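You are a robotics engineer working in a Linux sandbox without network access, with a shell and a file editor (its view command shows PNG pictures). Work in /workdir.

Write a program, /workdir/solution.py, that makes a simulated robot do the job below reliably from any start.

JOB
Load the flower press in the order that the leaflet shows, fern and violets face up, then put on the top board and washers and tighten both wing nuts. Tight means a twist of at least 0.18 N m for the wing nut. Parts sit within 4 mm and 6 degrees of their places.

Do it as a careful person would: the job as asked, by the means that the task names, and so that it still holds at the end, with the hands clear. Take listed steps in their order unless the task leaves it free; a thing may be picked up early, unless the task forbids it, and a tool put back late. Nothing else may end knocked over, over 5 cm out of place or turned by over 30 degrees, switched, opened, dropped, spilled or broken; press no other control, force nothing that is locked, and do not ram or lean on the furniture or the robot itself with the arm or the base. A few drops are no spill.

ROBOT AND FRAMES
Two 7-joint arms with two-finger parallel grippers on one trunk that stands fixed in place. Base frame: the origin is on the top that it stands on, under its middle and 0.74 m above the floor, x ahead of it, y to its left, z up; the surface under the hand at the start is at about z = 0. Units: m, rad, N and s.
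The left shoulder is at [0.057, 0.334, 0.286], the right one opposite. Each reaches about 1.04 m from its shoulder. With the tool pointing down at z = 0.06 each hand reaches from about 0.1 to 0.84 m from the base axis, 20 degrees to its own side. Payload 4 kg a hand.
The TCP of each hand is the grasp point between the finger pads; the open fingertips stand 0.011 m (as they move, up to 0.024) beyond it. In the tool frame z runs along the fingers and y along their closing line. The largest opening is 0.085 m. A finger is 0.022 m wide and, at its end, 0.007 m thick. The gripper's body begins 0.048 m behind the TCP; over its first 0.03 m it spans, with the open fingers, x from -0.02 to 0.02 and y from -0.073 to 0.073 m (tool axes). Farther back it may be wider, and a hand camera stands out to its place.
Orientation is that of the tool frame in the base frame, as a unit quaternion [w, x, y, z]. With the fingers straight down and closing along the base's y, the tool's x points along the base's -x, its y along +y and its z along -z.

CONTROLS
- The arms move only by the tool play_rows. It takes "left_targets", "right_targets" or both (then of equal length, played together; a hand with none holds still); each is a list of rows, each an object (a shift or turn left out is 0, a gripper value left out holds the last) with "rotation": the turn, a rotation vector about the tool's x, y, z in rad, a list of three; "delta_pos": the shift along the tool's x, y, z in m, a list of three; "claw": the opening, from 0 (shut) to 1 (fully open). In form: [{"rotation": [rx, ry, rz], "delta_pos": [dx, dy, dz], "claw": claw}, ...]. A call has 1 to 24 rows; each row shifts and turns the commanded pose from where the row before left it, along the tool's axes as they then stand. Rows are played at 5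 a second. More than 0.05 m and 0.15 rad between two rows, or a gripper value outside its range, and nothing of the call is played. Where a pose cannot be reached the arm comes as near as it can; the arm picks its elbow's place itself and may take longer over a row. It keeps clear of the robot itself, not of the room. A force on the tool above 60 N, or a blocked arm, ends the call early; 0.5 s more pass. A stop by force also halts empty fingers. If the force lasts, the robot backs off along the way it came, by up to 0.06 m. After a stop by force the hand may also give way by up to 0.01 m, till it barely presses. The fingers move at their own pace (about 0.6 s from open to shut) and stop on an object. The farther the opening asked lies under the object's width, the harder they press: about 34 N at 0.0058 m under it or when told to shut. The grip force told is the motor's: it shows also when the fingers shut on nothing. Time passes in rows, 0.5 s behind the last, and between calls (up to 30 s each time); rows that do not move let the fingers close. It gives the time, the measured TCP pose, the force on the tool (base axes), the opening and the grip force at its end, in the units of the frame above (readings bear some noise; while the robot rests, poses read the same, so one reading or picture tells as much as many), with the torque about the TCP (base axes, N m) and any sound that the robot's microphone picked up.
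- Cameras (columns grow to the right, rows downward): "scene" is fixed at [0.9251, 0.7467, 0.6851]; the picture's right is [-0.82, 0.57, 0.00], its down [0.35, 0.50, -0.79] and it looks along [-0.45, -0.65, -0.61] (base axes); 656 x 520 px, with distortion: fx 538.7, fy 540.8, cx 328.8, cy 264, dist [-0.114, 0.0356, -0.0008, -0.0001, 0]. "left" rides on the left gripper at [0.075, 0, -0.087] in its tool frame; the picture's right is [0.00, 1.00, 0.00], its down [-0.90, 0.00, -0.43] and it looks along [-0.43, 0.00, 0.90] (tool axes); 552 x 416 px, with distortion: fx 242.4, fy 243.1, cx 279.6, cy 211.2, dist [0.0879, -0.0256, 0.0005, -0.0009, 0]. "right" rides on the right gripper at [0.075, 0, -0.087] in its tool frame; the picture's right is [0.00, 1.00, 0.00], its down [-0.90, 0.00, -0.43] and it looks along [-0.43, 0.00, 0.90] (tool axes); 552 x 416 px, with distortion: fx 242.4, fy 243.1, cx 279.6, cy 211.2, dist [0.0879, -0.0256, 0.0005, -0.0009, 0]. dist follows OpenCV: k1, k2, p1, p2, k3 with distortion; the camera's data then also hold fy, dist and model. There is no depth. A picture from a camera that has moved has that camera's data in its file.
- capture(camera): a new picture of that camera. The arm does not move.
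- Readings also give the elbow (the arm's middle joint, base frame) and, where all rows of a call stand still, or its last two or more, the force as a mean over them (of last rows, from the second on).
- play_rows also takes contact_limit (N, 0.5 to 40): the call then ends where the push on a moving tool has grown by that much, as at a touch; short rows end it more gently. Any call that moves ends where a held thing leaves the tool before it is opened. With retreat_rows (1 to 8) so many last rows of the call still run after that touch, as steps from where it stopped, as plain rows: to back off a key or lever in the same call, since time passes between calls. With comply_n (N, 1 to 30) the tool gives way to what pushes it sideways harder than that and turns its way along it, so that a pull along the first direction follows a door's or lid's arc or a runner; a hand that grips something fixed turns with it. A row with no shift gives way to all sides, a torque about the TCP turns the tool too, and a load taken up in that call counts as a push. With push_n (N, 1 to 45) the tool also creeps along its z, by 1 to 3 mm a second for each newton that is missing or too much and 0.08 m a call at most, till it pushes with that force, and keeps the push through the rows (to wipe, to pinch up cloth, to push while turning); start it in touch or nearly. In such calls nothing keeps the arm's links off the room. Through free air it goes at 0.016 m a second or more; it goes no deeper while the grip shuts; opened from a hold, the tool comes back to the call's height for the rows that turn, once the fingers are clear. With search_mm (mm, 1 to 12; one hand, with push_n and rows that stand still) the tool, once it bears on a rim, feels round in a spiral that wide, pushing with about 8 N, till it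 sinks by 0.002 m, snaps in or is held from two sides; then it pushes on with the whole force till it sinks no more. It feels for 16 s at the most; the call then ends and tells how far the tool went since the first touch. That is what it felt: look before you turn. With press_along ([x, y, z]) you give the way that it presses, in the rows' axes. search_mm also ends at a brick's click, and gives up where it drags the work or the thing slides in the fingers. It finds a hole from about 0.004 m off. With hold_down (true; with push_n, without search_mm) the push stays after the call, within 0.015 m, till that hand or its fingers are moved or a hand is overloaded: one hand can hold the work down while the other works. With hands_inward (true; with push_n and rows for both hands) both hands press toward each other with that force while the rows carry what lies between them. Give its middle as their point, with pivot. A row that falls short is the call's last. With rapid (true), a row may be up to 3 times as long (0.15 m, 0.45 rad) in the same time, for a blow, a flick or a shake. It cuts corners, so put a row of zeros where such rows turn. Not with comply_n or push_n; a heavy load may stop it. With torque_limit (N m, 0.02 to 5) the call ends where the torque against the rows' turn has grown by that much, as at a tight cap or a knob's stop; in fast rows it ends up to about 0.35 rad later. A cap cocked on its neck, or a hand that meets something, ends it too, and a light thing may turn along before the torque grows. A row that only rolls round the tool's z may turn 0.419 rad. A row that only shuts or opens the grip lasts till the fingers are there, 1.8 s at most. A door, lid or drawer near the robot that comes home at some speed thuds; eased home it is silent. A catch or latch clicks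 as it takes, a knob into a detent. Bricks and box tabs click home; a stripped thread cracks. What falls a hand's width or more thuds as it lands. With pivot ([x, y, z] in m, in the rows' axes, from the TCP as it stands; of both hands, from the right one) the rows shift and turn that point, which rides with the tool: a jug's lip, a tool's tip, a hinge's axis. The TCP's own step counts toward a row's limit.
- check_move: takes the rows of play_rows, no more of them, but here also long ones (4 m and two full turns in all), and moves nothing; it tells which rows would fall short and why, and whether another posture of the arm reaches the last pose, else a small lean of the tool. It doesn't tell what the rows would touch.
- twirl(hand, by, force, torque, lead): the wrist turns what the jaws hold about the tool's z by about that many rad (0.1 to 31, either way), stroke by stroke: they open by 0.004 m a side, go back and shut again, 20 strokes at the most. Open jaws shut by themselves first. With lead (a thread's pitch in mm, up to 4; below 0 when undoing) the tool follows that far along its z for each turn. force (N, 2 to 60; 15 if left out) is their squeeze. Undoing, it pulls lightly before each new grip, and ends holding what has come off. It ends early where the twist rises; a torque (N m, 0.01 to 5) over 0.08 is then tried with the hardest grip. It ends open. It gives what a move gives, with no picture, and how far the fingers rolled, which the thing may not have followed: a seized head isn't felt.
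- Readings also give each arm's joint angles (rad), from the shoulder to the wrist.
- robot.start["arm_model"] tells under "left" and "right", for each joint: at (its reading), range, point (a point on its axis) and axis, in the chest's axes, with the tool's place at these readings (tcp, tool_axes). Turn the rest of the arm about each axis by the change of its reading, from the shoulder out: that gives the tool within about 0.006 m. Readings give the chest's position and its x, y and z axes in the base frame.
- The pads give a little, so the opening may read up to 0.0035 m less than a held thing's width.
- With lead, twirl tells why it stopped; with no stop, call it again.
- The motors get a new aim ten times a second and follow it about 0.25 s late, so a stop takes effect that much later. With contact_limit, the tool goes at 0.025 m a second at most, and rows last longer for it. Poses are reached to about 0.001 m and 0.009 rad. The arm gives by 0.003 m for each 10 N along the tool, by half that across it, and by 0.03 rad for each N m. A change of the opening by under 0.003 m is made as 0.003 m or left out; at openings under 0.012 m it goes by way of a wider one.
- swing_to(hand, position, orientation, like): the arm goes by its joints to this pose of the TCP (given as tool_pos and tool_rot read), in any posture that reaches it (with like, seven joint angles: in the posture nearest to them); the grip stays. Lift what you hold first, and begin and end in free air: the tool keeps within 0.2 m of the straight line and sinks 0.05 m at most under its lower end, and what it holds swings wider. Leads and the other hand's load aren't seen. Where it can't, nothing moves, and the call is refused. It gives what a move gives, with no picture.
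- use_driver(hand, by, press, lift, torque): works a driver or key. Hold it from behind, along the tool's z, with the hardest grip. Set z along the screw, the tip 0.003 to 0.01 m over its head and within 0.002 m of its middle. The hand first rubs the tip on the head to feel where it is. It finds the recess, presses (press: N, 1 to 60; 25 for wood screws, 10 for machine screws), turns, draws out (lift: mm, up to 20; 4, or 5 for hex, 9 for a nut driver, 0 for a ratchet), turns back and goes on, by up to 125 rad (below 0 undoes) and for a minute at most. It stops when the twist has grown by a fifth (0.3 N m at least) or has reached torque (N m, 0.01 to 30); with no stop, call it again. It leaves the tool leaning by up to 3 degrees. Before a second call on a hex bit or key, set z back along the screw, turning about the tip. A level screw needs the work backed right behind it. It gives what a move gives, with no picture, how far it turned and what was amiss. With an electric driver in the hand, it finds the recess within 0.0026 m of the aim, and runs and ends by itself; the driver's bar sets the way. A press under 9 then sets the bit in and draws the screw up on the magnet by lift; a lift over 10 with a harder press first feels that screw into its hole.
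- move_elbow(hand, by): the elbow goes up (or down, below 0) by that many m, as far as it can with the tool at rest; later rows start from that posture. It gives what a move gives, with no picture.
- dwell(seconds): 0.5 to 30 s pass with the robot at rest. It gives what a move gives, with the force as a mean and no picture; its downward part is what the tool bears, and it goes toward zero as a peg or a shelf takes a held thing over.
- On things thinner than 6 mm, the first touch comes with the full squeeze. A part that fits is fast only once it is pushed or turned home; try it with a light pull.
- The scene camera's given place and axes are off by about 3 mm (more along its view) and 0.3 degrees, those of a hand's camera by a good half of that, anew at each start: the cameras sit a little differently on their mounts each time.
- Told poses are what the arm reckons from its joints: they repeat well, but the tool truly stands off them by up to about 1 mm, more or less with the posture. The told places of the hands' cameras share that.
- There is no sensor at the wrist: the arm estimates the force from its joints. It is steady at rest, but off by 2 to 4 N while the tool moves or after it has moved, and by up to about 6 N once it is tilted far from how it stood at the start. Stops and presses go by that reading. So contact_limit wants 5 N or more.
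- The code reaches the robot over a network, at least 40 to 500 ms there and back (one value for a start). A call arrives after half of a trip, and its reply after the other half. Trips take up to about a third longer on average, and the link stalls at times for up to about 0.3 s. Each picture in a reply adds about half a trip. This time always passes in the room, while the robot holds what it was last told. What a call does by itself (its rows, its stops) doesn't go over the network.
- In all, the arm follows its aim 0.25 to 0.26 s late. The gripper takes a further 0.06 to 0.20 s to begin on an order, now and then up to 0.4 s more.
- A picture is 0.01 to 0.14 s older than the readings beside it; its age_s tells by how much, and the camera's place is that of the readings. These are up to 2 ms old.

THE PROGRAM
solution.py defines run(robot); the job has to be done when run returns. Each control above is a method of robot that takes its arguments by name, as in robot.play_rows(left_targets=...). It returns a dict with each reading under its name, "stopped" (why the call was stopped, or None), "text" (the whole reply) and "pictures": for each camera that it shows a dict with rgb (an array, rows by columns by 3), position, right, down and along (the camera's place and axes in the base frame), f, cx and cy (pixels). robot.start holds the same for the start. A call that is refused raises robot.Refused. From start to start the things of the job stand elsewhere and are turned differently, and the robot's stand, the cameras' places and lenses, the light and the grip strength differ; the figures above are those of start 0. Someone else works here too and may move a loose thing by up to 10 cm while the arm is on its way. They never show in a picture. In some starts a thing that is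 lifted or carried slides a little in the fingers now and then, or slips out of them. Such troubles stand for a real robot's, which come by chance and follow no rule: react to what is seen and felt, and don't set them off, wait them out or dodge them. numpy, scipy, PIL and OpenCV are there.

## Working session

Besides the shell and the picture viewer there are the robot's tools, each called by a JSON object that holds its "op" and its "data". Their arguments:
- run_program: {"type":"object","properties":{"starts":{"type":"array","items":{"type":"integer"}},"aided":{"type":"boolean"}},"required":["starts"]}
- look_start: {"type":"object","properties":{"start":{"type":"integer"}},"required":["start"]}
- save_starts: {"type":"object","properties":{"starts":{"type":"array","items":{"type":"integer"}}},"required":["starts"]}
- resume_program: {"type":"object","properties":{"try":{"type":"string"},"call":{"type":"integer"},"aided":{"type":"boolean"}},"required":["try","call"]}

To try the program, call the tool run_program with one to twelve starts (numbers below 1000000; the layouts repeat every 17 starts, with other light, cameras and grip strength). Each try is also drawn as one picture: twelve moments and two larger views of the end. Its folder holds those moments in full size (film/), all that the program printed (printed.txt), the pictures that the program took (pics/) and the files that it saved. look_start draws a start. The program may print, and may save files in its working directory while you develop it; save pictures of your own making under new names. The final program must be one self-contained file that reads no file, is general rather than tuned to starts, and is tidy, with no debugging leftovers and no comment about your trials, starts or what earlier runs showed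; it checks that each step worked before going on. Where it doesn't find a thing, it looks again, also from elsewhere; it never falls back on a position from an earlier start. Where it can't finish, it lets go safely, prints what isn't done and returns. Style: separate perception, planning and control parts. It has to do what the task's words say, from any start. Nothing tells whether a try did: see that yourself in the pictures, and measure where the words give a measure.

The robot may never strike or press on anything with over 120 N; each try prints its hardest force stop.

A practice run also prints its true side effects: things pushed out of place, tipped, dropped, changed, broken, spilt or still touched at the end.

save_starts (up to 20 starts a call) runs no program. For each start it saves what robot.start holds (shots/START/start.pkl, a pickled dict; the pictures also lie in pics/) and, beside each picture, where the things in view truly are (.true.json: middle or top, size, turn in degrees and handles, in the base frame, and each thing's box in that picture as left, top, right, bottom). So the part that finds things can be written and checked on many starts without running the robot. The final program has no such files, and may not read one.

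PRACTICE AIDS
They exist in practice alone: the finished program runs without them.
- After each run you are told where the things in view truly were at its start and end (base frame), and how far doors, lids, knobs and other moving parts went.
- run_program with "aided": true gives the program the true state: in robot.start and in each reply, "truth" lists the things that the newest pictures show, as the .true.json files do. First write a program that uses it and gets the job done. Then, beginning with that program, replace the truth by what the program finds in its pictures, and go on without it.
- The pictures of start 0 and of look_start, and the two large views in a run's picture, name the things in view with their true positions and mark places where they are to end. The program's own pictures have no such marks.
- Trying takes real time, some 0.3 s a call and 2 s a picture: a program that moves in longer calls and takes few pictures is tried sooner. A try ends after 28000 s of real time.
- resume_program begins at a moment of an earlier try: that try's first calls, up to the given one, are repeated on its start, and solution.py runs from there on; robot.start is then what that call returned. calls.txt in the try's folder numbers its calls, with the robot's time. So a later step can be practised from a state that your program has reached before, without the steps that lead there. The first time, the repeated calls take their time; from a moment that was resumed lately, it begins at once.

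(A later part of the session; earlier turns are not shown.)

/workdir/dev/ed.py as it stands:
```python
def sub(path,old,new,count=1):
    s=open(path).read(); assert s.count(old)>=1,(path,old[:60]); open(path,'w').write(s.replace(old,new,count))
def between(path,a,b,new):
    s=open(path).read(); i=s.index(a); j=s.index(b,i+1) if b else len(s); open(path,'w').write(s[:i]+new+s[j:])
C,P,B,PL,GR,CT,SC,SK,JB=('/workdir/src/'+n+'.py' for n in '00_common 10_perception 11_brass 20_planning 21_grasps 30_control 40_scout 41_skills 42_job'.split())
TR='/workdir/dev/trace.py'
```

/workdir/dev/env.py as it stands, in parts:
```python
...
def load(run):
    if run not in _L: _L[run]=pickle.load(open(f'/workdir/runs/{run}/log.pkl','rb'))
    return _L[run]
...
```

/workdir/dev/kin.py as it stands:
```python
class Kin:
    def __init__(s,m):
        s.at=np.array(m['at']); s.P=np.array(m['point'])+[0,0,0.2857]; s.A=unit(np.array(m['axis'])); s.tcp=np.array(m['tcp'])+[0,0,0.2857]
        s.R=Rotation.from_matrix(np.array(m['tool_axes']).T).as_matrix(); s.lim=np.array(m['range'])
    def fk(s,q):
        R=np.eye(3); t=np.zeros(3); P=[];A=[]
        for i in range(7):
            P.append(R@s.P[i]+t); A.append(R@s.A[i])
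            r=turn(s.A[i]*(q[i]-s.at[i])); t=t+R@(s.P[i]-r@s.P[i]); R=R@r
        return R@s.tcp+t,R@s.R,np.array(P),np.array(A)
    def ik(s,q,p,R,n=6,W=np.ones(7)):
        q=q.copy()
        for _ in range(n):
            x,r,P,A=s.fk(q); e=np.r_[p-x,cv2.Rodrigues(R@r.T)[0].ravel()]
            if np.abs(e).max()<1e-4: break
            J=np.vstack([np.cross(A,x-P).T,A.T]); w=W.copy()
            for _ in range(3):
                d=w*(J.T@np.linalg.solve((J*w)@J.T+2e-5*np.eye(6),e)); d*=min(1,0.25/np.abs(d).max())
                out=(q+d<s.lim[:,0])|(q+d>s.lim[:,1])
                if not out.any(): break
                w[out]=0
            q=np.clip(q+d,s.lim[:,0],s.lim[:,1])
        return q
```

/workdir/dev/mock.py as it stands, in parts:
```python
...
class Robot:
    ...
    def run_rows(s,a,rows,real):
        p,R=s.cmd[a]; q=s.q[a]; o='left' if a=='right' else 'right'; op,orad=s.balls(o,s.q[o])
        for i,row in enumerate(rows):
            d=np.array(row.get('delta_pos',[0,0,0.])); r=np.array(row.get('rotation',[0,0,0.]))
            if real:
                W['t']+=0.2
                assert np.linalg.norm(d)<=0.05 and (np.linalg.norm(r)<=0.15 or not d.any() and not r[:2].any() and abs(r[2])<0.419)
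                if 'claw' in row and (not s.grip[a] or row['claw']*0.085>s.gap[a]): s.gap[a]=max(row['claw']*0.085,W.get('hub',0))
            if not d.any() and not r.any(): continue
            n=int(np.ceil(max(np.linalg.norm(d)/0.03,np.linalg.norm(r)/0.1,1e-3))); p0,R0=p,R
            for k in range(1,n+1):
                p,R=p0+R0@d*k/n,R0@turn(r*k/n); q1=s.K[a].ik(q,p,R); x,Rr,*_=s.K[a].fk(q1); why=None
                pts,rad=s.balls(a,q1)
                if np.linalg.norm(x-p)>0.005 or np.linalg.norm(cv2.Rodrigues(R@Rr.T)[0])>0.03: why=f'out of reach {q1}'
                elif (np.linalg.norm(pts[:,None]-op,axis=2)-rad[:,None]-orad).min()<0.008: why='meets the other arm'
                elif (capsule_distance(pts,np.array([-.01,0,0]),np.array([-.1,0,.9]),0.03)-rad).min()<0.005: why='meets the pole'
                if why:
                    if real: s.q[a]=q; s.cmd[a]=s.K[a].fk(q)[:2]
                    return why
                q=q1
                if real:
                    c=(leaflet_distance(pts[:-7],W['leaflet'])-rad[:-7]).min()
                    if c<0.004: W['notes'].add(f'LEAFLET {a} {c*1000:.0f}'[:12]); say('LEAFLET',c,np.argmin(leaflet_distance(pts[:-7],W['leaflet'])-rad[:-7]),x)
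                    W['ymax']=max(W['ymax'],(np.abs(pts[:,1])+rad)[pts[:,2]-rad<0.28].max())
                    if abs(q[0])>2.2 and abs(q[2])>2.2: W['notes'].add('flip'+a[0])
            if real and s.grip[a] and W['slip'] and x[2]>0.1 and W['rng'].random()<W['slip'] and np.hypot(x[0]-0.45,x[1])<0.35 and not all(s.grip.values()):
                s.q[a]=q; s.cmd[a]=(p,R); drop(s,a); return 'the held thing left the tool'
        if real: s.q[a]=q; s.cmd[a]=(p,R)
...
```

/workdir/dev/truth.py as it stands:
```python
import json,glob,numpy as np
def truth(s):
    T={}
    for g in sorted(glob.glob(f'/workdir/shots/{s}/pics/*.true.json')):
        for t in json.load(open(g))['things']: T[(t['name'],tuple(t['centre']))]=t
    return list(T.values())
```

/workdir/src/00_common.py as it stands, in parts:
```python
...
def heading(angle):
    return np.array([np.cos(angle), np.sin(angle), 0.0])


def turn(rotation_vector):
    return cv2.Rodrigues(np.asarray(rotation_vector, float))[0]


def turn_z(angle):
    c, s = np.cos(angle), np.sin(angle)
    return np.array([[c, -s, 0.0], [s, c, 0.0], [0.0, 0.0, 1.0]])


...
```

```bash
cd /workdir && export OMP_NUM_THREADS=1 OPENBLAS_NUM_THREADS=1 && python3 dev/mock.py "[6]" [0] -v | head -20; python3 dev/mock.py "[7]" [0] -v | grep -n -B12 -A3 "did not get hold" | head -40 | cut -c1-220; python3 -c "
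import pickle,numpy as np
for k,(a,b,c) in pickle.load(open('/workdir/dev/lays.pkl','rb')).items(): print(k,np.round(a[0],3),np.round(b[0],3),[np.round(r[0][:2],2) for r in c])"
```

```text
  13.4 !! begin calibrate
Trouble: no arm can get there.
  13.4 !! begin calibrate
Trouble: no arm can get there.
  13.4 !! begin calibrate
Trouble: no arm can get there.
  13.4 !! begin calibrate
Trouble: no arm can get there.
  13.4 !! begin calibrate
Trouble: no arm can get there.
  13.4 !! begin calibrate
Trouble: no arm can get there.
  13.4 !! begin calibrate
Trouble: no arm can get there.
Giving up, as a step failed 7 times. Not done: finding the things, loading the layers and the top board, finding the washers and the wing nuts, putting on the washers, putting on the wing nuts, tightening the wing nuts.
6 0 BAD t13 cpu0 chk2 sw0 y0.38 ['NoWay:calibrate'] ['']
39- 303.8 begin carry_to_press left [445.  21. 115.][-135.    0.    0.] c0 [ 0.75  0.64  0.12  1.62 -0.09  0.89 -1.38]
40- 311.1 let go left <washer [394.1 -29.9  53.7] y-135.0 t0.0 s0.00> [394.08 -29.92  73.33][225.   0.  -0.]
41- 317.8 begin take_brass left [639.5 246.5 100. ][225.   0.   0.] c0 [ 0.2   0.84  0.11  1.26 -0.09  1.05 -0.86]
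42- 327.0 shut left <washer [689.  296.   14.2] y0.0 t0.0 s0.00> [688.99 296.    33.83][225.   0.   0.] [ 0.1   1.02  0.1   1.08 -0.1   1.04 -0.78]
43- 334.1 begin carry_to_press left [445.  21. 115.][45.  0.  0.] c0 [ 0.27  0.75 -0.68  1.6   0.54  0.98  1.23]
44- 341.4 let go left <washer [495.9  71.9  53.7] y45.0 t0.0 s0.00> [495.91  71.92  73.33][45.  0.  0.]
45- 349.3 begin take_brass left [658.04 382.51  92.  ][165.   0.   0.] c0 [-0.16  0.89 -0.15  1.19  0.14  1.07  0.26]
46- 353.4 begin take_brass left [671.25 408.45  96.2 ][-219.    0.    0.] c0 [-0.24  0.93 -0.24  1.1   0.21  1.13  0.68]
47- 362.6 shut left <wing nut [731. 371.   7.] y141.0 t90.0 s0.00> [725.64 364.39  26.2 ][141.   0.  -0.] [-0.13  1.14 -0.22  0.86  0.22  1.15  0.63]
48- 366.7 begin hand_over left [599.99 177.65 109.91][-180.      0.    -44.16] c16 [-0.42  0.96 -0.54  1.47 -0.43  0.89  0.36]
49- 371.4 begin hand_over right [600.    99.79 158.77][ 90.   -45.84   0.  ] c0 [ 0.45  0.87  0.17  1.32 -1.14  0.99 -1.24]
50- 374.6    STOP right meets the other arm
51:Trouble: the hand did not get hold of what the other one offered.
52- 384.8 begin put_aside left [594.44 200.78  92.5 ][140.   0.   0.] c1 [ 0.1   0.8  -0.25  1.41  0.21  0.96  0.3 ]
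53- 388.8 let go left <wing nut [599.9 207.3  13. ] y140.0 t90.0 s0.00> [594.44 200.78  31.5 ][140.  -0.  -0.]
54- 395.5 begin view_press left [445.  21. 115.][45.  0.  0.] c0 [ 0.27  0.75 -0.68  1.6   0.54  0.98  1.23]
55- 399.6 begin take_brass left [544.95 250.28  97.3 ][135.   0.   0.] c0 [-0.01  0.68 -0.27  1.64  0.23  0.85  0.43]
56- 408.8 shut left <wing nut [599.9 207.3  13. ] y140.0 t90.0 s0.00> [594.43 200.78  32.2 ][140.   0.  -0.] [ 0.11  0.89 -0.22  1.45  0.23  0.83  0.29]
57- 412.9 begin hand_over left [599.99 177.65 109.91][-180.      0.    -44.16] c16 [-0.41  0.95 -0.53  1.47 -0.45  0.9   0.37]
58- 417.6 begin hand_over right [600.    99.79 158.77][ 90.   -45.84   0.  ] c0 [ 0.45  0.87  0.17  1.32 -1.14  0.99 -1.25]
59- 421.0    STOP right meets the other arm
60:Trouble: the hand did not get hold of what the other one offered.
61- 431.2 begin put_aside left [594.44 200.79  92.5 ][140.   0.   0.] c1 [ 0.11  0.79 -0.23  1.41  0.2   0.96  0.31]
62- 435.2 let go left <wing nut [599.9 207.3  13. ] y140.0 t90.0 s0.00> [594.43 200.79  31.5 ][140.  -0.  -0.]
63- 441.9 begin view_press left [445.  21. 115.][45.  0.  0.] c0 [ 0.28  0.75 -0.66  1.6   0.53  0.98  1.24]
64- 446.0 begin take_brass left [544.95 250.28  97.3 ][135.   0.   0.] c0 [-0.    0.68 -0.26  1.64  0.21  0.85  0.44]
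65- 455.2 shut left <wing nut [599.9 207.3  13. ] y140.0 t90.0 s0.00> [594.43 200.78  32.2 ][140.   0.  -0.] [ 0.12  0.88 -0.2   1.45  0.21  0.83  0.3 ]
66- 459.3 begin hand_over left [599.99 177.65 109.91][-180.      0.    -44.16] c16 [-0.4   0.95 -0.51  1.47 -0.47  0.9   0.39]
67- 464.0 begin hand_over right [600.    99.79 158.77][ 90.   -45.84   0.  ] c0 [ 0.45  0.87  0.17  1.32 -1.13  0.99 -1.25]
68- 467.4    STOP right meets the other arm
69:Trouble: the hand did not get hold of what the other one offered.
70- 477.6 begin put_aside left [594.44 200.79  92.5 ][140.   0.   0.] c1 [ 0.12  0.79 -0.21  1.41  0.18  0.96  0.33]
71- 481.6 let go left <wing nut [599.9 207.3  13. ] y140.0 t90.0 s0.00> [594.43 200.79  31.5 ][140.  -0.  -0.]
72- 488.3 begin view_press left [445.  21. 115.][45.  0.  0.] c0 [ 0.29  0.74 -0.65  1.6   0.51  0.97  1.26]
73- 492.4 begin take_brass left [544.95 250.28  97.3 ][135.   0.   0.] c0 [ 0.01  0.68 -0.24  1.64  0.2   0.85  0.46]
74- 501.6 shut left <wing nut [599.9 207.3  13. ] y140.0 t90.0 s0.00> [594.43 200.78  32.2 ][140.   0.  -0.] [ 0.13  0.88 -0.19  1.45  0.2   0.82  0.32]
75- 505.7 begin hand_over left [599.99 177.65 109.91][-180.      0.    -44.16] c16 [-0.39  0.94 -0.49  1.48 -0.49  0.91  0.4 ]
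76- 510.4 begin hand_over right [600.    99.79 158.77][ 90.   -45.84   0.  ] c0 [ 0.45  0.87  0.16  1.32 -1.13  0.99 -1.25]
77- 513.8    STOP right meets the other arm
78:Trouble: the hand did not get hold of what the other one offered.
0 [0.45 0.08 0.02] [0.75  0.299 0.   ] [array([ 0.46, -0.18]), array([0.48, 0.37])]
1 [ 0.45 -0.02  0.02] [ 0.204 -0.032  0.   ] [array([ 0.46, -0.31]), array([0.46, 0.24])]
2 [0.403 0.021 0.02 ] [ 0.314 -0.163  0.   ] [array([ 0.6 , -0.15]), array([0.24, 0.22])]
3 [ 0.45 -0.02  0.02] [0.732 0.059 0.   ] [array([0.47, 0.28]), array([ 0.47, -0.29])]
4 [ 0.45 -0.02  0.02] [0.189 0.026 0.   ] [array([0.46, 0.26]), array([ 0.49, -0.28])]
5 [ 0.418 -0.006  0.02 ] [0.602 0.22  0.   ] [array([0.65, 0.2 ]), array([ 0.25, -0.19])]
6 [0.445 0.021 0.02 ] [ 0.563 -0.242  0.   ] [array([ 0.29, -0.18]), array([0.66, 0.21])]
7 [0.445 0.021 0.02 ] [0.334 0.169 0.   ] [array([0.64, 0.19]), array([ 0.27, -0.18])]
8 [ 0.426 -0.018  0.02 ] [0.33  0.172 0.   ] [array([ 0.27, -0.18]), array([0.65, 0.21])]
9 [0.45 0.08 0.02] [0.269 0.01  0.   ] [array([ 0.47, -0.19]), array([0.48, 0.35])]
10 [0.445 0.021 0.02 ] [0.322 0.148 0.   ] [array([ 0.27, -0.18]), array([0.65, 0.17])]
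11 [0.445 0.021 0.02 ] [ 0.788 -0.187  0.   ] [array([0.64, 0.19]), array([ 0.28, -0.17])]
12 [ 0.486 -0.013  0.02 ] [0.777 0.195 0.   ] [array([ 0.51, -0.24]), array([0.53, 0.26])]
13 [0.445 0.021 0.02 ] [0.291 0.141 0.   ] [array([0.65, 0.17]), array([ 0.27, -0.17])]
14 [0.404 0.012 0.02 ] [0.284 0.216 0.   ] [array([0.64, 0.17]), array([ 0.27, -0.19])]
15 [ 0.45 -0.02  0.02] [ 0.033 -0.164  0.   ] [array([ 0.46, -0.29]), array([0.47, 0.26])]
16 [0.445 0.01  0.02 ] [-0.056  0.373  0.   ] [array([0.63, 0.18]), array([ 0.28, -0.19])]
```

```bash
cd /workdir && ls runs | tail -8; grep -h "survey" runs/029_*/trace.txt | cut -c1-420; python3 - <<'E'
exec(open('/workdir/dev/env.py').read())
for s in (1,6,3,14):
    print(s,[(t['name'],t.get('centre'),t.get('yaw'),t.get('size')) for t in truth(s) if 'leaf' in t['name']])
E
```

```text
025_start9
026_start8
027_start8
028_start8
029_start1
029_start4
029_start6
029_start7
  12.1 w   15 survey  -> (vent card,fern blotter,cover blotter,vent card,violet blotter,cover blotter,vent card,top board) (<leaflet [257.  -13.1   0. ] y89.2 t60.0 r0 s0.88>,<press base [447.6 -17.8  20. ] y89.7 t0.0 r0 s0.92>,<rack [ 453.5 -305.6    6. ] y86.0 t0.0 r0 s0.67>,<rack [457.6 244.3   6. ] y-93.6 t0.0 r0 s0.59>)8
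  11.4 w   16 survey  -> (vent card,fern blotter,cover blotter,vent card,violet blotter,cover blotter,vent card,top board) (<leaflet [261.7 -30.3   0. ] y89.1 t60.0 r0 s0.89>,<press base [449.3 -13.2  20. ] y89.7 t0.0 r0 s0.33>,<rack [ 485.5 -281.6    6. ] y94.1 t0.0 r0 s0.67>,<rack [461.2 251.6   6. ] y-96.8 t0.0 r0 s0.50>)8
  13.0 w   18 survey  -> (vent card,fern blotter,cover blotter,vent card,violet blotter,cover blotter,vent card,top board) (<leaflet [313.1 149.6   0. ] y46.2 t60.0 r0 s0.89>,<press base [439.   12.8  20. ] y45.0 t0.0 r0 s0.96>,<rack [653.4 197.4   6. ] y-129.8 t0.0 r0 s0.62>,<rack [ 288.1 -191.3    6. ] y47.4 t0.0 r0 s0.68>)8
  13.3 w   18 survey  -> (vent card,fern blotter,cover blotter,vent card,violet blotter,cover blotter,vent card,top board) (<leaflet [332.  169.2   0. ] y40.3 t60.0 r0 s0.89>,<press base [452.5  21.9  20. ] y45.3 t0.0 r0 s0.62>,<rack [ 277.6 -180.6    6. ] y47.3 t0.0 r0 s0.66>,<rack [646.9 189.7   6. ] y-133.6 t0.0 r0 s0.50>)8
1 [('flower press leaflet', [0.17, -0.02, 0.133], 90.0, [0.42, 0.193, 0.265])]
6 [('flower press leaflet', [0.253, 0.224, 0.133], 47.0, [0.42, 0.193, 0.265])]
3 [('flower press leaflet', [0.17, -0.014, 0.133], 92.0, [0.42, 0.193, 0.265])]
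14 [('flower press leaflet', [0.216, 0.188, 0.133], 41.0, [0.42, 0.193, 0.265])]
```

```bash
cd /workdir && export OMP_NUM_THREADS=1 OPENBLAS_NUM_THREADS=1 && python3 - <<'E'
exec(open('/workdir/dev/env.py').read()); exec(open('/workdir/dev/ed.py').read())
D=pickle.load(open('dev/lays.pkl','rb'))
for s in range(17):
    t=[t for t in truth(s) if 'leaf' in t['name']][0]; y=np.radians(t['yaw']); c=np.array(t['centre'])*[1,1,0]
    if heading(y-np.pi/2)@(D[s][0][0]-c)<0: y+=np.pi
    p=c+0.088*heading(y-np.pi/2); D[s]=(D[s][0],(p,turn_z(y)@turn([np.radians(60),0,0]),'leaflet'),D[s][2]); print(s,p,np.degrees(y))
pickle.dump(D,open('dev/lays.pkl','wb'))
M='/workdir/dev/mock.py'
sub(M,"(np.linalg.norm(pts[:,None]-op,axis=2)-rad[:,None]-orad).min()<0.008","(np.linalg.norm(pts[4:,None]-op[4:],axis=2)-rad[4:,None]-orad[4:]).min()<0.004")
E
cat > dev/mall.sh <<'E'
#!/bin/bash
export OMP_NUM_THREADS=1 OPENBLAS_NUM_THREADS=1
cd /workdir; python3 dev/mock.py "range(0,17,2)" "$1" > /tmp/m0.txt 2>&1 & python3 dev/mock.py "range(1,17,2)" "$1" > /tmp/m1.txt 2>&1; wait; cat /tmp/m0.txt /tmp/m1.txt | sort -n -s | cut -c1-230
E
chmod +x dev/mall.sh; dev/mall.sh [0]
```

```text
0 [ 0.26 -0.01  0.  ] 92.0
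1 [ 0.26 -0.02  0.  ] 90.0
2 [ 0.32 -0.17  0.  ] 133.0
3 [ 0.26 -0.01  0.  ] 92.0
4 [ 0.26 -0.03  0.  ] 89.0
5 [0.29 0.13 0.  ] 42.0
6 [0.32 0.16 0.  ] 47.0
7 [0.33 0.17 0.  ] 40.0
8 [0.34 0.18 0.  ] 45.0
9 [0.27 0.02 0.  ] 95.0
10 [0.31 0.15 0.  ] 47.0
11 [0.33 0.17 0.  ] 46.0
12 [ 0.31 -0.01  0.  ] 92.0
13 [0.3  0.14 0.  ] 43.0
14 [0.27 0.12 0.  ] 41.0
15 [ 0.26 -0.01  0.  ] 93.0
16 [0.3  0.13 0.  ] 43.0
0 0 ok  t739 cpu7 chk69 sw0 y0.58 [] []
1 0 ok  t749 cpu7 chk71 sw0 y0.62 [] []
2 0 BAD t958 cpu75 chk138 sw0 y0.46 [] ['Trouble: the washer cannot be taken as it lies.']
3 0 ok  t735 cpu7 chk68 sw0 y0.61 [] []
4 0 ok  t733 cpu7 chk68 sw0 y0.61 [] []
5 0 ok  t700 cpu5 chk62 sw0 y0.49 [] []
6 0 BAD t620 cpu7 chk74 sw0 y0.50 ['feel'] ['Trouble: the right arm finds no free way.']
7 0 BAD t617 cpu7 chk73 sw0 y0.57 [] ['Trouble: the right arm finds no free way.']
8 0 BAD t770 cpu17 chk280 sw0 y0.54 ['NoWay:carry_to_press', 'flipl'] ['Trouble: no arm can get there.']
9 0 BAD t1176 cpu80 chk149 sw0 y0.59 [] ['Trouble: the wing nut cannot be taken as it lies.']
10 0 BAD t532 cpu32 chk495 sw0 y0.48 ['NoWay:carry_to_press', 'NoWay:put_aside', 'feel'] ['Trouble: no arm can get there.']
11 0 BAD t655 cpu9 chk77 sw0 y0.51 [] ['Trouble: the right arm finds no free way.']
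12 0 ok  t742 cpu7 chk69 sw0 y0.59 [] []
13 0 BAD t612 cpu7 chk73 sw0 y0.51 ['feel'] ['Trouble: the right arm finds no free way.']
14 0 BAD t458 cpu6 chk59 sw0 y0.53 ['NoWay:steady_press', 'feel'] ['Trouble: no arm can get there.']
15 0 ok  t732 cpu6 chk67 sw0 y0.60 [] []
16 0 BAD t661 cpu9 chk138 sw0 y0.58 [] ['Trouble: the next part is nowhere to be seen or out of reach']
```

```bash
cd /workdir && export OMP_NUM_THREADS=1 OPENBLAS_NUM_THREADS=1; for s in 7 14; do python3 dev/mock.py "[$s]" [0] -v | grep -m1 -B7 -A3 "Trouble" | cut -c1-200; echo; done;  for s in 8 10 16; do python3 dev/mock.py "[$s]" [0] -v | grep -m1 -B16 -A1 "Trouble" | cut -c1-200; echo; done
```

```text
 436.6 let go left <wing nut [495.9  71.9  55. ] y135.0 t0.0 s0.00> [495.9   71.91  83.4 ][45.  0. -0.]
 441.9 begin steady_press left [445.  21. 115.][45.  0.  0.] c2 [ 0.43  0.68 -0.4   1.61  0.31  0.92  1.42]
 453.7 begin measure_nut_on_stud right [394.09 -99.91 154.  ][270.   0.   0.] c0 [ 0.67  0.41  0.1   1.88 -0.05  0.85  1.02]
 459.0 begin tighten_nut right [394.09 -29.91 118.46][201.58   0.     0.  ] c1 [ 1.    0.57  0.39  1.79 -0.28  0.84 -0.09]
 565.2 tight right
 570.9 begin measure_nut_on_stud right [333.47   5.09 154.  ][150.   0.   0.] c0 [ 1.38  0.53  0.72  1.81 -0.42  0.96 -1.  ]
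 589.6 begin steady_press right [445.  21. 115.][225.   0.   0.] c7 [ 1.04  0.73  0.51  1.53 -0.4   0.99  0.37]
Trouble: the right arm finds no free way.
 591.5 begin view_press right [445.  21. 115.][225.   0.   0.] c0 [ 1.04  0.73  0.51  1.53 -0.4   0.99  0.37]
 593.4 begin steady_press right [445.  21. 115.][225.   0.   0.] c7 [ 1.04  0.73  0.51  1.53 -0.4   0.99  0.37]
Trouble: the right arm finds no free way.

 398.1 let go right <wing nut [452.2 -41.5  55. ] y42.0 t0.0 s0.00> [452.16 -41.49  83.41][-48.   0.  -0.]
 405.2 begin take_brass right [692.68 135.58  79.21][240.    40.11   0.  ] c28 [ 0.41  1.03 -0.2   1.2  -0.57  0.37  1.07]
 416.8 begin take_brass left [695.16 168.98 104.4 ][228.   0.   0.] c0 [ 0.19  1.02 -0.16  0.87  0.14  1.26 -1.15]
 426.0 shut left <wing nut [742. 221.   6.] y138.0 t0.0 s0.00> [741.99 221.    34.4 ][228.  -0.  -0.] [ 0.11  1.2  -0.15  0.68  0.15  1.26 -1.05]
 430.9 begin carry_to_press left [404.  12. 115.][132.   0.   0.] c0 [ 0.38  0.68 -0.58  1.7   0.45  0.91 -0.3 ]
 438.0 let go left <wing nut [355.8  65.5  55. ] y42.0 t0.0 s0.00> [355.8   65.51  83.4 ][132.  -0.  -0.]
 441.8 !! begin steady_press
Trouble: no arm can get there.
 443.3 begin view_press left [404.  12. 115.][132.   0.   0.] c0 [ 0.37  0.68 -0.58  1.7   0.45  0.91 -0.3 ]
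 443.9 !! begin steady_press
Trouble: no arm can get there.

 418.3    elbow left 0.06839203130566192 [ 3.03 -0.89  2.72  1.33  0.59  0.68 -0.51]
 420.6 begin take_brass left [695.03 193.32  98.2 ][220.  10.   0.] c26 [ 3.05 -1.04  2.34  1.12  0.9   1.21 -1.42]
 430.0 shut left <wing nut [759. 247.   6.] y130.0 t0.0 s0.00> [759.  247.   34.4][220.  -0.  -0.] [ 3.04 -1.33  2.29  0.59  0.84  1.41 -1.04]
 431.7    check left out of reach [ 3.04 -1.07  1.85  1.54  1.06  1.33 -0.55]
 432.0    check left out of reach [ 3.05 -1.25  1.55  1.64  1.27  1.54 -0.59]
 432.3    check left out of reach [ 3.05 -1.29  1.66  1.18  1.28  1.59 -1.11]
 432.6    check left out of reach [ 3.05 -1.22  1.59  1.63  1.25  1.51 -0.56]
 432.9    check left out of reach [ 3.03 -1.07  1.74  1.75  1.11  1.32 -0.65]
 433.2    check left out of reach [ 3.04 -1.01  1.7   1.56  1.02  1.45 -0.46]
 433.5    check left out of reach [ 3.05 -1.01  1.92  1.56  0.98  1.28 -2.95]
 433.8    check left out of reach [ 3.05 -0.96  1.95  1.62  0.94  1.22 -3.03]
 434.1    check left out of reach [ 3.04 -0.91  2.02  1.66  0.88  1.16 -2.96]
 434.4    check left out of reach [ 3.05 -1.01  1.92  1.56  0.98  1.28 -2.95]
 434.7    check left out of reach [ 3.05 -1.27  1.69  1.16  1.25  1.57 -2.67]
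 435.0    check left out of reach [ 3.05 -1.32  1.58  1.18  1.34  1.64 -2.3 ]
 435.0 !! begin carry_to_press
Trouble: no arm can get there.
 437.5 begin put_aside left [657.44 159.88  94.7 ][220.  -0.   0.] c1 [ 2.97 -1.15  2.06  1.11  0.97  1.37 -1.47]

 391.4    check left out of reach [-0.1   0.15  0.74  1.55  3.04 -1.47  3.05]
 391.7    check left out of reach [-0.25  0.17  0.51  1.51  3.05 -1.48  3.03]
 392.0    check left out of reach [-0.25  0.17  0.51  1.51  3.05 -1.48  3.03]
 392.3    check left out of reach [-2.88 -0.19 -1.9   1.59  2.97 -1.48  3.04]
 392.6    check left out of reach [-2.88 -0.19 -1.9   1.59  2.97 -1.48  3.04]
 392.9    check left out of reach [-0.31  0.18  0.51  1.51  3.05 -1.48  3.  ]
 393.2    check left out of reach [-0.31  0.18  0.51  1.51  3.05 -1.48  3.  ]
 393.5    check left out of reach [-0.3   0.18  0.51  1.51  3.05 -1.48  2.98]
 393.8    check left out of reach [-0.3   0.18  0.51  1.51  3.05 -1.48  2.98]
 394.1    check left out of reach [-2.96 -0.11 -2.09  1.61  3.05 -1.47  3.02]
 394.4    check left out of reach [-2.96 -0.11 -2.09  1.61  3.05 -1.47  3.02]
 394.7    check left out of reach [-0.1   0.15  0.74  1.55  3.04 -1.47  3.05]
 395.0    check left out of reach [-0.1   0.15  0.74  1.55  3.04 -1.47  3.05]
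 395.3    check left out of reach [-0.25  0.17  0.51  1.51  3.05 -1.48  3.03]
 395.6    check left out of reach [-0.25  0.17  0.51  1.51  3.05 -1.48  3.03]
 395.6 !! begin carry_to_press
Trouble: no arm can get there.
 396.5    check left out of reach [-2.96 -0.11 -2.09  1.61  3.05 -1.47  3.02]

 288.2 begin view_of left [ 271.49 -244.86  254.59][150.    11.46   0.  ] c2 [ 1.34  0.66  0.1   1.11  0.07  1.23 -0.76]
 292.7 begin take_brass left [635.   222.38 100.  ][240.   0.   0.] c0 [ 0.39  0.86  0.41  1.27 -0.35  1.08 -0.99]
 301.9 shut left <washer [670.  283.   14.2] y0.0 t0.0 s0.00> [669.98 283.01  33.83][240.   0.   0.] [ 0.26  1.    0.39  1.19 -0.38  1.02 -0.88]
 307.2 begin carry_to_press left [445.  10. 115.][132.   0.   0.] c0 [ 0.65  0.65 -0.06  1.59  0.05  0.9   0.11]
 314.5 let go left <washer [396.8  63.5  53.7] y132.0 t0.0 s0.00> [396.82  63.51  73.33][132.  -0.   0.]
 321.2 begin take_brass left [ 266.   -237.38   99.5 ][60.  0.  0.] c0 [ 1.05  0.92 -0.36  1.16  0.32  1.12  0.67]
 329.3 begin take_brass left [664.13 336.89  92.  ][240.   0.   0.] c0 [ 0.18  0.91  0.4   1.18 -0.35  1.11 -0.81]
 339.3 begin view_of left [417.17  98.75 287.39][240.    11.46   0.  ] c2 [ 0.7   0.32 -0.02  1.55  0.21  1.31 -1.82]
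 342.0 begin view_of left [235.24  20.35 287.39][210.    11.46   0.  ] c2 [ 1.01  0.17 -0.26  1.76  0.25  1.27 -1.87]
 345.3 begin view_of left [435.61 295.07 288.83][240.    25.21   0.  ] c3 [ 0.56  0.14  0.13  1.87  0.47  1.13 -1.68]
 348.8 begin view_of left [671.21   0.   288.83][180.    25.21   0.  ] c3 [ 0.53  0.71 -0.16  1.    0.4   1.11 -0.75]
 353.5 begin view_of left [220.35 355.24 287.39][240.    11.46   0.  ] c2 [ 0.19 -0.42 -0.01  2.25  0.2   1.26 -1.3 ]
 359.0 begin view_of left [ 435.61 -295.07  288.83][120.    25.21   0.  ] c3 [ 0.82  0.79 -0.51  0.9   0.44  1.09 -0.19]
 363.7 begin view_of left [685.61 295.07 288.83][240.    25.21   0.  ] c3 [ 0.33  0.69  0.17  1.02  0.32  1.31 -1.32]
 369.2 begin view_of left [ 200.   -291.21  288.83][90.   25.21  0.  ] c3 [ 0.9   0.61 -0.7   1.31  0.4   0.92 -0.03]
 379.2 begin view_of right [ 671.21 -320.    288.83][180.    25.21   0.  ] c3 [ 0.31  0.46  0.45  1.45 -0.3   0.84  0.21]
Trouble: the next part is nowhere to be seen or out of reach.
 384.3 begin view_press right [445.  10. 115.][-48.   0.   0.] c0 [ 0.64  0.68 -0.14  1.54  0.11  0.93  1.49]
Traceback (most recent call last):
  File "/workdir/dev/mock.py", line 177, in <module>
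    for s in eval(sys.argv[1]): trial(s,seed)
                                ~~~~~^^^^^^^^
  File "/workdir/dev/mock.py", line 171, in trial
    print(s,seed,'ok ' if ok else 'BAD',f"t{W['t']:.0f} cpu{time.process_time()-t0:.0f} chk{W['checks']} sw{W['swings']} y{W['ymax']:.2f}",sorted(W['notes']),[l[:60] for l in dict.fromkeys(lines) if not l.startswith(('Done','Giving')) and 'slipped' not in l][-4:],flush=True)
    ~~~~~^^^^^^^^^^^^^^^^^^^^^^^^^^^^^^^^^^^^^^^^^^^^^^^^^^^^^^^^^^^^^^^^^^^^^^^^^^^^^^^^^^^^^^^^^^^^^^^^^^^^^^^^^^^^^^^^^^^^^^^^^^^^^^^^^^^^^^^^^^^^^^^^^^^^^^^^^^^^^^^^^^^^^^^^^^^^^^^^^^^^^^^^^^^^^^^^^^^^^^^^^^^^^^^^^^^^^^^^^^^^^^^^^^^^^^^^^^^^^^^^^^^^^^^^^^^^^^^^^^^^^^^^^^
BrokenPipeError: [Errno 32] Broken pipe
Exception ignored on flushing sys.stdout:
BrokenPipeError: [Errno 32] Broken pipe
Traceback (most recent call last):
  File "/workdir/dev/mock.py", line 177, in <module>
    for s in eval(sys.argv[1]): trial(s,seed)
                                ~~~~~^^^^^^^^
  File "/workdir/dev/mock.py", line 171, in trial
    print(s,seed,'ok ' if ok else 'BAD',f"t{W['t']:.0f} cpu{time.process_time()-t0:.0f} chk{W['checks']} sw{W['swings']} y{W['ymax']:.2f}",sorted(W['notes']),[l[:60] for l in dict.fromkeys(lines) if not l.startswith(('Done','Giving')) and 'slipped' not in l][-4:],flush=True)
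    ~~~~~^^^^^^^^^^^^^^^^^^^^^^^^^^^^^^^^^^^^^^^^^^^^^^^^^^^^^^^^^^^^^^^^^^^^^^^^^^^^^^^^^^^^^^^^^^^^^^^^^^^^^^^^^^^^^^^^^^^^^^^^^^^^^^^^^^^^^^^^^^^^^^^^^^^^^^^^^^^^^^^^^^^^^^^^^^^^^^^^^^^^^^^^^^^^^^^^^^^^^^^^^^^^^^^^^^^^^^^^^^^^^^^^^^^^^^^^^^^^^^^^^^^^^^^^^^^^^^^^^^^^^^^^^^
BrokenPipeError: [Errno 32] Broken pipe
Exception ignored on flushing sys.stdout:
BrokenPipeError: [Errno 32] Broken pipe
Traceback (most recent call last):
  File "/workdir/dev/mock.py", line 177, in <module>
    for s in eval(sys.argv[1]): trial(s,seed)
                                ~~~~~^^^^^^^^
  File "/workdir/dev/mock.py", line 171, in trial
    print(s,seed,'ok ' if ok else 'BAD',f"t{W['t']:.0f} cpu{time.process_time()-t0:.0f} chk{W['checks']} sw{W['swings']} y{W['ymax']:.2f}",sorted(W['notes']),[l[:60] for l in dict.fromkeys(lines) if not l.startswith(('Done','Giving')) and 'slipped' not in l][-4:],flush=True)
    ~~~~~^^^^^^^^^^^^^^^^^^^^^^^^^^^^^^^^^^^^^^^^^^^^^^^^^^^^^^^^^^^^^^^^^^^^^^^^^^^^^^^^^^^^^^^^^^^^^^^^^^^^^^^^^^^^^^^^^^^^^^^^^^^^^^^^^^^^^^^^^^^^^^^^^^^^^^^^^^^^^^^^^^^^^^^^^^^^^^^^^^^^^^^^^^^^^^^^^^^^^^^^^^^^^^^^^^^^^^^^^^^^^^^^^^^^^^^^^^^^^^^^^^^^^^^^^^^^^^^^^^^^^^^^^^
BrokenPipeError: [Errno 32] Broken pipe
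Traceback (most recent call last):
  File "/workdir/dev/mock.py", line 177, in <module>
    for s in eval(sys.argv[1]): trial(s,seed)
                                ~~~~~^^^^^^^^
  File "/workdir/dev/mock.py", line 171, in trial
    print(s,seed,'ok ' if ok else 'BAD',f"t{W['t']:.0f} cpu{time.process_time()-t0:.0f} chk{W['checks']} sw{W['swings']} y{W['ymax']:.2f}",sorted(W['notes']),[l[:60] for l in dict.fromkeys(lines) if not l.startswith(('Done','Giving')) and 'slipped' not in l][-4:],flush=True)
    ~~~~~^^^^^^^^^^^^^^^^^^^^^^^^^^^^^^^^^^^^^^^^^^^^^^^^^^^^^^^^^^^^^^^^^^^^^^^^^^^^^^^^^^^^^^^^^^^^^^^^^^^^^^^^^^^^^^^^^^^^^^^^^^^^^^^^^^^^^^^^^^^^^^^^^^^^^^^^^^^^^^^^^^^^^^^^^^^^^^^^^^^^^^^^^^^^^^^^^^^^^^^^^^^^^^^^^^^^^^^^^^^^^^^^^^^^^^^^^^^^^^^^^^^^^^^^^^^^^^^^^^^^^^^^^^
BrokenPipeError: [Errno 32] Broken pipe
```

```bash
cd /workdir && export OMP_NUM_THREADS=1 OPENBLAS_NUM_THREADS=1; for s in 2 9; do timeout 100 python3 -u dev/mock.py "[$s]" [0] -v | grep -m1 -B14 -A1 "Trouble" | cut -c1-200; echo; done; python3 - <<'E'
exec(open('/workdir/dev/env.py').read())
for s in (2,9):
    print(s,[(t['name'],t.get('centre'),t.get('yaw')) for t in truth(s) if t['name'] in ('washer','wing nut') or 'rack' in t['name']])
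E
```

```text
 280.2 begin take_brass right [111.73 212.   111.19][180.   -20.05   0.  ] c16 [ 1.18  0.82 -0.19  1.35 -0.23  1.08 -1.2 ]
 284.1 begin sweep_free right [128.93 267.11  88.13][170.   -17.19   0.  ] c20 [ 1.25  0.92 -0.12  1.19 -0.24  1.07 -1.37]
 292.8 begin take_brass right [ 92.93 196.71 111.19][165.   -20.05   0.  ] c16 [ 1.21  0.73 -0.16  1.55 -0.32  0.89 -1.39]
 296.7 begin sweep_free right [128.93 267.11  88.13][170.   -17.19   0.  ] c20 [ 1.25  0.92 -0.12  1.19 -0.24  1.07 -1.37]
 305.4 begin take_brass right [ 92.93 196.71 111.19][165.   -20.05   0.  ] c16 [ 1.21  0.73 -0.16  1.55 -0.32  0.89 -1.39]
 309.3 begin sweep_free right [128.93 267.11  88.13][170.   -17.19   0.  ] c20 [ 1.25  0.92 -0.12  1.19 -0.24  1.07 -1.37]
 318.0 begin take_brass right [ 92.93 196.71 111.19][165.   -20.05   0.  ] c16 [ 1.21  0.73 -0.16  1.55 -0.32  0.89 -1.39]
 321.9 begin sweep_free right [128.93 267.11  88.13][170.   -17.19   0.  ] c20 [ 1.25  0.92 -0.12  1.19 -0.24  1.07 -1.37]
 330.6 begin take_brass right [ 92.93 196.71 111.19][165.   -20.05   0.  ] c16 [ 1.21  0.73 -0.16  1.55 -0.32  0.89 -1.39]
 334.5 begin sweep_free right [128.93 267.11  88.13][170.   -17.19   0.  ] c20 [ 1.25  0.92 -0.12  1.19 -0.24  1.07 -1.37]
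 343.2 begin take_brass right [ 92.93 196.71 111.19][165.   -20.05   0.  ] c16 [ 1.21  0.73 -0.16  1.55 -0.32  0.89 -1.39]
 347.1 begin sweep_free right [128.93 267.11  88.13][170.   -17.19   0.  ] c20 [ 1.25  0.92 -0.12  1.19 -0.24  1.07 -1.37]
 355.8 begin take_brass right [ 92.93 196.71 111.19][165.   -20.05   0.  ] c16 [ 1.21  0.73 -0.16  1.55 -0.32  0.89 -1.39]
 359.7 begin sweep_free right [128.93 267.11  88.13][170.   -17.19   0.  ] c20 [ 1.25  0.92 -0.12  1.19 -0.24  1.07 -1.37]
Trouble: the washer cannot be taken as it lies.
 370.6 begin view_press right [403.  21. 115.][135.   0.   0.] c0 [ 0.92  0.63  0.19  1.64 -0.15  0.89 -1.45]

 360.3 begin take_brass right [ 406.7  -333.59   92.  ][180.   0.   0.] c0 [ 0.39  0.47  0.54  2.15 -0.41  0.62  0.44]
 365.6 begin sweep_free right [ 481.33 -335.49   82.13][250.   -17.19   0.  ] c35 [0.41 0.67 0.36 1.79 0.06 0.84 1.06]
 375.5 begin take_brass right [ 479.2  -407.86   92.  ][240.   0.   0.] c0 [-0.04  0.56  0.21  1.89 -0.17  0.71  1.39]
 380.4 begin sweep_free right [ 472.07 -335.49   82.13][290.   -17.19   0.  ] c35 [0.39 0.56 0.25 2.03 0.32 0.54 1.47]
 390.7 begin take_brass right [ 421.09 -414.85   92.  ][255.   0.   0.] c0 [-0.14  0.47  0.13  2.07 -0.1   0.61  1.64]
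 395.4 begin sweep_free right [ 472.07 -335.49   82.13][290.   -17.19   0.  ] c35 [0.39 0.56 0.25 2.03 0.32 0.54 1.47]
 405.7 begin take_brass right [ 421.09 -414.85   92.  ][255.   0.   0.] c0 [-0.14  0.47  0.13  2.07 -0.1   0.61  1.65]
 410.4 begin sweep_free right [ 472.07 -335.49   82.13][290.   -17.19   0.  ] c35 [0.39 0.56 0.25 2.03 0.32 0.54 1.47]
 420.7 begin take_brass right [ 421.09 -414.85   92.  ][255.   0.   0.] c0 [-0.14  0.47  0.13  2.07 -0.1   0.61  1.65]
 425.4 begin sweep_free right [ 472.07 -335.49   82.13][290.   -17.19   0.  ] c35 [0.39 0.56 0.25 2.03 0.32 0.54 1.47]
 435.7 begin take_brass right [ 421.09 -414.85   92.  ][255.   0.   0.] c0 [-0.14  0.47  0.13  2.07 -0.1   0.61  1.65]
 440.4 begin sweep_free right [ 472.07 -335.49   82.13][290.   -17.19   0.  ] c35 [0.39 0.56 0.25 2.03 0.32 0.54 1.47]
 450.7 begin take_brass right [ 421.09 -414.85   92.  ][255.   0.   0.] c0 [-0.14  0.47  0.13  2.07 -0.1   0.61  1.65]
 455.4 begin sweep_free right [ 472.07 -335.49   82.13][290.   -17.19   0.  ] c35 [0.39 0.56 0.25 2.03 0.32 0.54 1.47]
Trouble: the wing nut cannot be taken as it lies.
 467.7 begin view_press right [450.  80. 115.][270.   0.   0.] c0 [ 0.87  0.78  0.12  1.33 -0.1   1.04  0.83]

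2 [('washer', [0.639, -0.261, 0.015], 132.0), ('washer', [0.13, 0.272, 0.015], 135.0), ('wing nut', [0.703, -0.243, 0.007], -84.0), ('wing nut', [0.026, 0.235, 0.007], -76.0), ('left sheet rack', [0.597, -0.154, 0.009], 132.0), ('right sheet rack', [0.235, 0.225, 0.009], 135.0)]
9 [('washer', [0.429, -0.292, 0.015], 88.0), ('washer', [0.432, 0.459, 0.015], 93.0), ('wing nut', [0.469, -0.33, 0.007], -115.0), ('wing nut', [0.39, 0.48, 0.008], -9.0), ('left sheet rack', [0.472, -0.186, 0.009], 88.0), ('right sheet rack', [0.478, 0.354, 0.009], 93.0)]Traceback (most recent call last):
  File "/workdir/dev/mock.py", line 168, in trial
    try: run(r)
         ~~~^^^
  File "<string>", line 2417, in run
  File "<string>", line 2407, in do
  File "<string>", line 2402, in <lambda>
  File "<string>", line 2385, in put_on_both
  File "<string>", line 2374, in persist
  File "<string>", line 2334, in put_on_stud
  File "<string>", line 2316, in take_upright
  File "<string>", line 2294, in take
  File "<string>", line 2316, in <lambda>
  File "<string>", line 2031, in take_brass
  File "/workdir/dev/mock.py", line 154, in begin
    say('begin',who,o.arm.name,P6(o.free[0]),f'c{o.cost:.0f}',o.arm.robot.q[o.arm.name]); return o
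    ~~~^^^^^^^^^^^^^^^^^^^^^^^^^^^^^^^^^^^^^^^^^^^^^^^^^^^^^^^^^^^^^^^^^^^^^^^^^^^^^^^^^
  File "/workdir/dev/mock.py", line 6, in say
    if V: print(f"{W['t']:6.1f}",*a)
          ~~~~~^^^^^^^^^^^^^^^^^^^^^
BrokenPipeError: [Errno 32] Broken pipe

During handling of the above exception, another exception occurred:

Traceback (most recent call last):
  File "/workdir/dev/mock.py", line 177, in <module>
    for s in eval(sys.argv[1]): trial(s,seed)
                                ~~~~~^^^^^^^^
  File "/workdir/dev/mock.py", line 169, in trial
    except Exception: traceback.print_exc(file=sys.stdout)
                      ~~~~~~~~~~~~~~~~~~~^^^^^^^^^^^^^^^^^
BrokenPipeError: [Errno 32] Broken pipe
Traceback (most recent call last):
  File "/workdir/dev/mock.py", line 168, in trial
    try: run(r)
         ~~~^^^
  File "<string>", line 2417, in run
  File "<string>", line 2407, in do
  File "<string>", line 2403, in <lambda>
  File "<string>", line 2385, in put_on_both
  File "<string>", line 2374, in persist
  File "<string>", line 2334, in put_on_stud
  File "<string>", line 2316, in take_upright
  File "<string>", line 2294, in take
  File "<string>", line 2316, in <lambda>
  File "<string>", line 2031, in take_brass
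  File "/workdir/dev/mock.py", line 154, in begin
    say('begin',who,o.arm.name,P6(o.free[0]),f'c{o.cost:.0f}',o.arm.robot.q[o.arm.name]); return o
    ~~~^^^^^^^^^^^^^^^^^^^^^^^^^^^^^^^^^^^^^^^^^^^^^^^^^^^^^^^^^^^^^^^^^^^^^^^^^^^^^^^^^
  File "/workdir/dev/mock.py", line 6, in say
    if V: print(f"{W['t']:6.1f}",*a)
          ~~~~~^^^^^^^^^^^^^^^^^^^^^
BrokenPipeError: [Errno 32] Broken pipe

During handling of the above exception, another exception occurred:

Traceback (most recent call last):
  File "/workdir/dev/mock.py", line 177, in <module>
    for s in eval(sys.argv[1]): trial(s,seed)
                                ~~~~~^^^^^^^^
  File "/workdir/dev/mock.py", line 169, in trial
    except Exception: traceback.print_exc(file=sys.stdout)
                      ~~~~~~~~~~~~~~~~~~~^^^^^^^^^^^^^^^^^
BrokenPipeError: [Errno 32] Broken pipe
```

```bash
cd /workdir && grep -E "spin|twist|stop|turn_tight" runs/029_start7/trace.txt | grep -v "^.*lower" | tail -42 | sed -E 's/\[[0-9. -]+\]\[/[/' | cut -c1-170; python3 - <<'E'
import pickle
st=pickle.load(open('/workdir/shots/0/start.pkl','rb')); print([k for k in st]); print(st['arm_model']['left'].keys())
import numpy as np
print([np.round(pickle.load(open(f'/workdir/shots/{s}/start.pkl','rb'))['chest position'],4) for s in (0,1,2,3,20)])
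E
```

```text
 548.3 w  963 !! put_on_stud False washer Trouble the left arm was stopped: it fell short
 579.2 w 1009 !! measure_brass left <wing nut [ 224.  -282.2    3.5] y0.0 t0.0 r0 s1.00> [165.   0.   0.] Trouble the left arm was stopped: it fell short
 579.2 w 1009 !! put_on_stud True washer Trouble the left arm was stopped: it fell short
 622.6 w 1068 !! measure_brass left <washer [ 166.4 -227.8   11.2] y0.0 t0.0 r0 s1.00> [135.   0.   0.] Trouble the left arm was stopped: it fell short
 622.6 w 1068 !! put_on_stud True washer Trouble the left arm was stopped: it fell short
 853.9 w 1597 spin right 0.1104 0.0000 -> None [-225.    -0.     0.1] gap 0.0137 Tz -0.05 F [-3.5, -0.4, 0.2] j7 -1.189
 858.4 w 1604 spin right -3.1416 0.0480 -> None [-45.2  -0.1  -0. ] gap 0.0485 Tz -0.06 F [-1.0, -0.1, -0.2] j7 0.738
 862.2 w 1633 spin right 3.1416 0.0000 -> None [-224.8   -0.2    0.2] gap 0.0137 Tz -0.01 F [-2.1, -1.5, 0.3] j7 -0.719
 865.8 w 1641 spin right -3.1416 0.0480 -> None [-45.    0.2   0.1] gap 0.0485 Tz -0.05 F [-1.8, 0.0, 1.0] j7 0.754
 869.2 w 1666 spin right 3.1416 0.0000 -> None [-224.9   -0.2    0.2] gap 0.0137 Tz 0.01 F [-2.9, -1.6, 0.9] j7 -0.723
 872.7 w 1675 spin right -3.1416 0.0480 -> None [-44.9   0.1  -0.2] gap 0.0485 Tz 0.08 F [-1.7, 0.3, -0.5] j7 0.75
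 876.2 w 1700 spin right 3.1416 0.0000 -> None [-225.1   -0.3    0. ] gap 0.0137 Tz -0.1 F [-0.5, -0.3, -0.6] j7 -0.724
 879.6 w 1707 spin right -3.1416 0.0480 -> None [-45.   -0.1  -0.3] gap 0.0485 Tz -0.19 F [-1.2, 0.6, -0.7] j7 0.745
 884.4 w 1743 spin right 3.1416 0.0000 -> None [-224.6   -0.4   -0. ] gap 0.0137 Tz -0.06 F [-2.2, -0.2, 0.8] j7 -0.719
 888.6 w 1753 spin right -3.1416 0.0480 -> None [-45.   -0.1  -0. ] gap 0.0485 Tz -0.08 F [-3.3, 0.3, 1.0] j7 0.747
 893.0 w 1786 spin right 3.1416 0.0000 -> None [-225.2    0.    -0. ] gap 0.0137 Tz 0.02 F [-2.5, -1.8, 0.7] j7 -0.731
 896.9 w 1798 spin right -3.1416 0.0480 -> None [-45.2   0.   -0. ] gap 0.0485 Tz 0.06 F [-0.8, -0.6, 1.6] j7 0.747
 900.5 w 1826 spin right 3.1416 0.0000 -> None [-225.    -0.3    0. ] gap 0.0137 Tz -0.16 F [-3.2, -2.3, 2.1] j7 -0.723
 904.1 w 1843 spin right -3.1416 0.0480 -> None [-45.    0.   -0.1] gap 0.0485 Tz -0.03 F [-2.3, 0.3, 1.0] j7 0.75
 907.5 w 1884 spin right 3.1416 0.0000 -> None [-225.2   -0.1   -0.1] gap 0.0137 Tz 0.01 F [-1.5, -1.1, 1.0] j7 -0.731
 911.0 w 1893 spin right -3.1416 0.0480 -> None [-44.9   0.   -0. ] gap 0.0485 Tz -0.07 F [-1.4, -0.4, -1.5] j7 0.754
 914.9 w 1920 spin right 3.1416 0.0000 -> None [-225.    -0.1   -0. ] gap 0.0133 Tz -0.07 F [-3.0, 0.0, 0.3] j7 -0.728
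 918.5 w 1961 spin right -3.1416 0.0480 -> None [-45.   -0.   -0.3] gap 0.0485 Tz -0.03 F [-0.9, -1.0, 1.4] j7 0.747
 922.0 w 2000 spin right 3.1416 0.0000 -> None [-225.    -0.2   -0.2] gap 0.0129 Tz -0.05 F [-2.5, 1.0, 1.2] j7 -0.726
 925.6 w 2032 spin right -3.1416 0.0480 -> None [-44.8   0.   -0.1] gap 0.0477 Tz -0.27 F [-0.7, -0.1, 1.3] j7 0.754
 925.6 w 2046     stop stopped in row 3 (right hand): the torque grew by the amount asked; the commanded pose is now the measured one
 927.3 w 2046 spin right 3.1416 0.0000 -> stopped in row 3 (right hand): the torque grew by the amount asked; the commanded pose is now the measured one [-52.8   0.2   0.
 928.3 w 2053 spin right -0.2000 -> None [-41.7   0.2   0.2] gap 0.0129 Tz -0.12 F [-1.9, -1.1, 1.5] j7 0.843
 932.1 w 2075 twist right -> -0.0600 
 936.5 w 2106 spin right 0.8000 -> None [-87.2   0.    0.2] gap 0.0129 Tz 0.02 F [-2.9, -2.0, 2.0] j7 0.159
 939.8 w 2141 spin right 2.4057 0.0000 -> None [-224.8   -0.1    0.1] gap 0.0129 Tz -0.1 F [-0.7, 0.2, 1.4] j7 -0.946
 944.2 w 2191 spin right -3.1416 0.0480 -> None [-45.1   0.   -0. ] gap 0.0481 Tz -0.05 F [-0.7, -2.2, 0.7] j7 0.801
 948.6 w 2243 spin right 3.1416 0.0000 -> None [-224.9   -0.2   -0.1] gap 0.0129 Tz -0.02 F [-2.4, -0.4, 0.4] j7 -0.667
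 952.8 w 2255 spin right -3.1416 0.0480 -> None [-45.2  -0.1  -0. ] gap 0.0481 Tz -0.07 F [-1.4, 0.0, 0.3] j7 0.801
 952.8 w 2286     stop stopped in row 9 (right hand): the torque grew by the amount asked; the commanded pose is now the measured one
 956.5 w 2286 spin right 3.1416 0.0000 -> stopped in row 9 (right hand): the torque grew by the amount asked; the commanded pose is now the measured one [-220.9   -0.2   
 957.5 w 2294 spin right -0.2000 -> None [-209.3   -0.3    0.3] gap 0.0129 Tz -0.19 F [-1.1, -1.6, -0.1] j7 -0.452
 961.3 w 2318 twist right -> -0.1667 
 961.3 w 2329     stop stopped in row 3 (right hand): the torque grew by the amount asked; the commanded pose is now the measured one
 962.9 w 2329 spin right 0.8000 -> stopped in row 3 (right hand): the torque grew by the amount asked; the commanded pose is now the measured one [-214.7   -0.4    0.4] g
 966.7 w 2354 twist right -> 0.1300 
 966.7 w 2354 turn_tight right 0.1104 -> None [-214.7   -0.4    0.4]
['stopped', 'text', 'time_s', 'left_tool_pos', 'left_tool_rot', 'left_wrist_force', 'left_wrist_torque', 'left_finger_gap', 'left_finger_force', 'left_joint angles', 'left_elbow', 'right_tool_pos', 'right_tool_rot', 'right_wrist_force', 'right_wrist_torque', 'right_finger_gap', 'right_finger_force', 'right_joint angles', 'right_elbow', 'chest position', 'chest axes', 'pictures', 'arm_model']
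dict_keys(['at', 'range', 'point', 'axis', 'slides', 'tcp', 'tool_axes'])
[array([-1.000e-04, -1.000e-04,  2.859e-01]), array([-2.000e-04,  1.000e-04,  2.859e-01]), array([ 1.000e-04, -1.000e-04,  2.857e-01]), array([-1.000e-04, -1.000e-04,  2.857e-01]), array([0.000e+00, 1.000e-04, 2.856e-01])]
```

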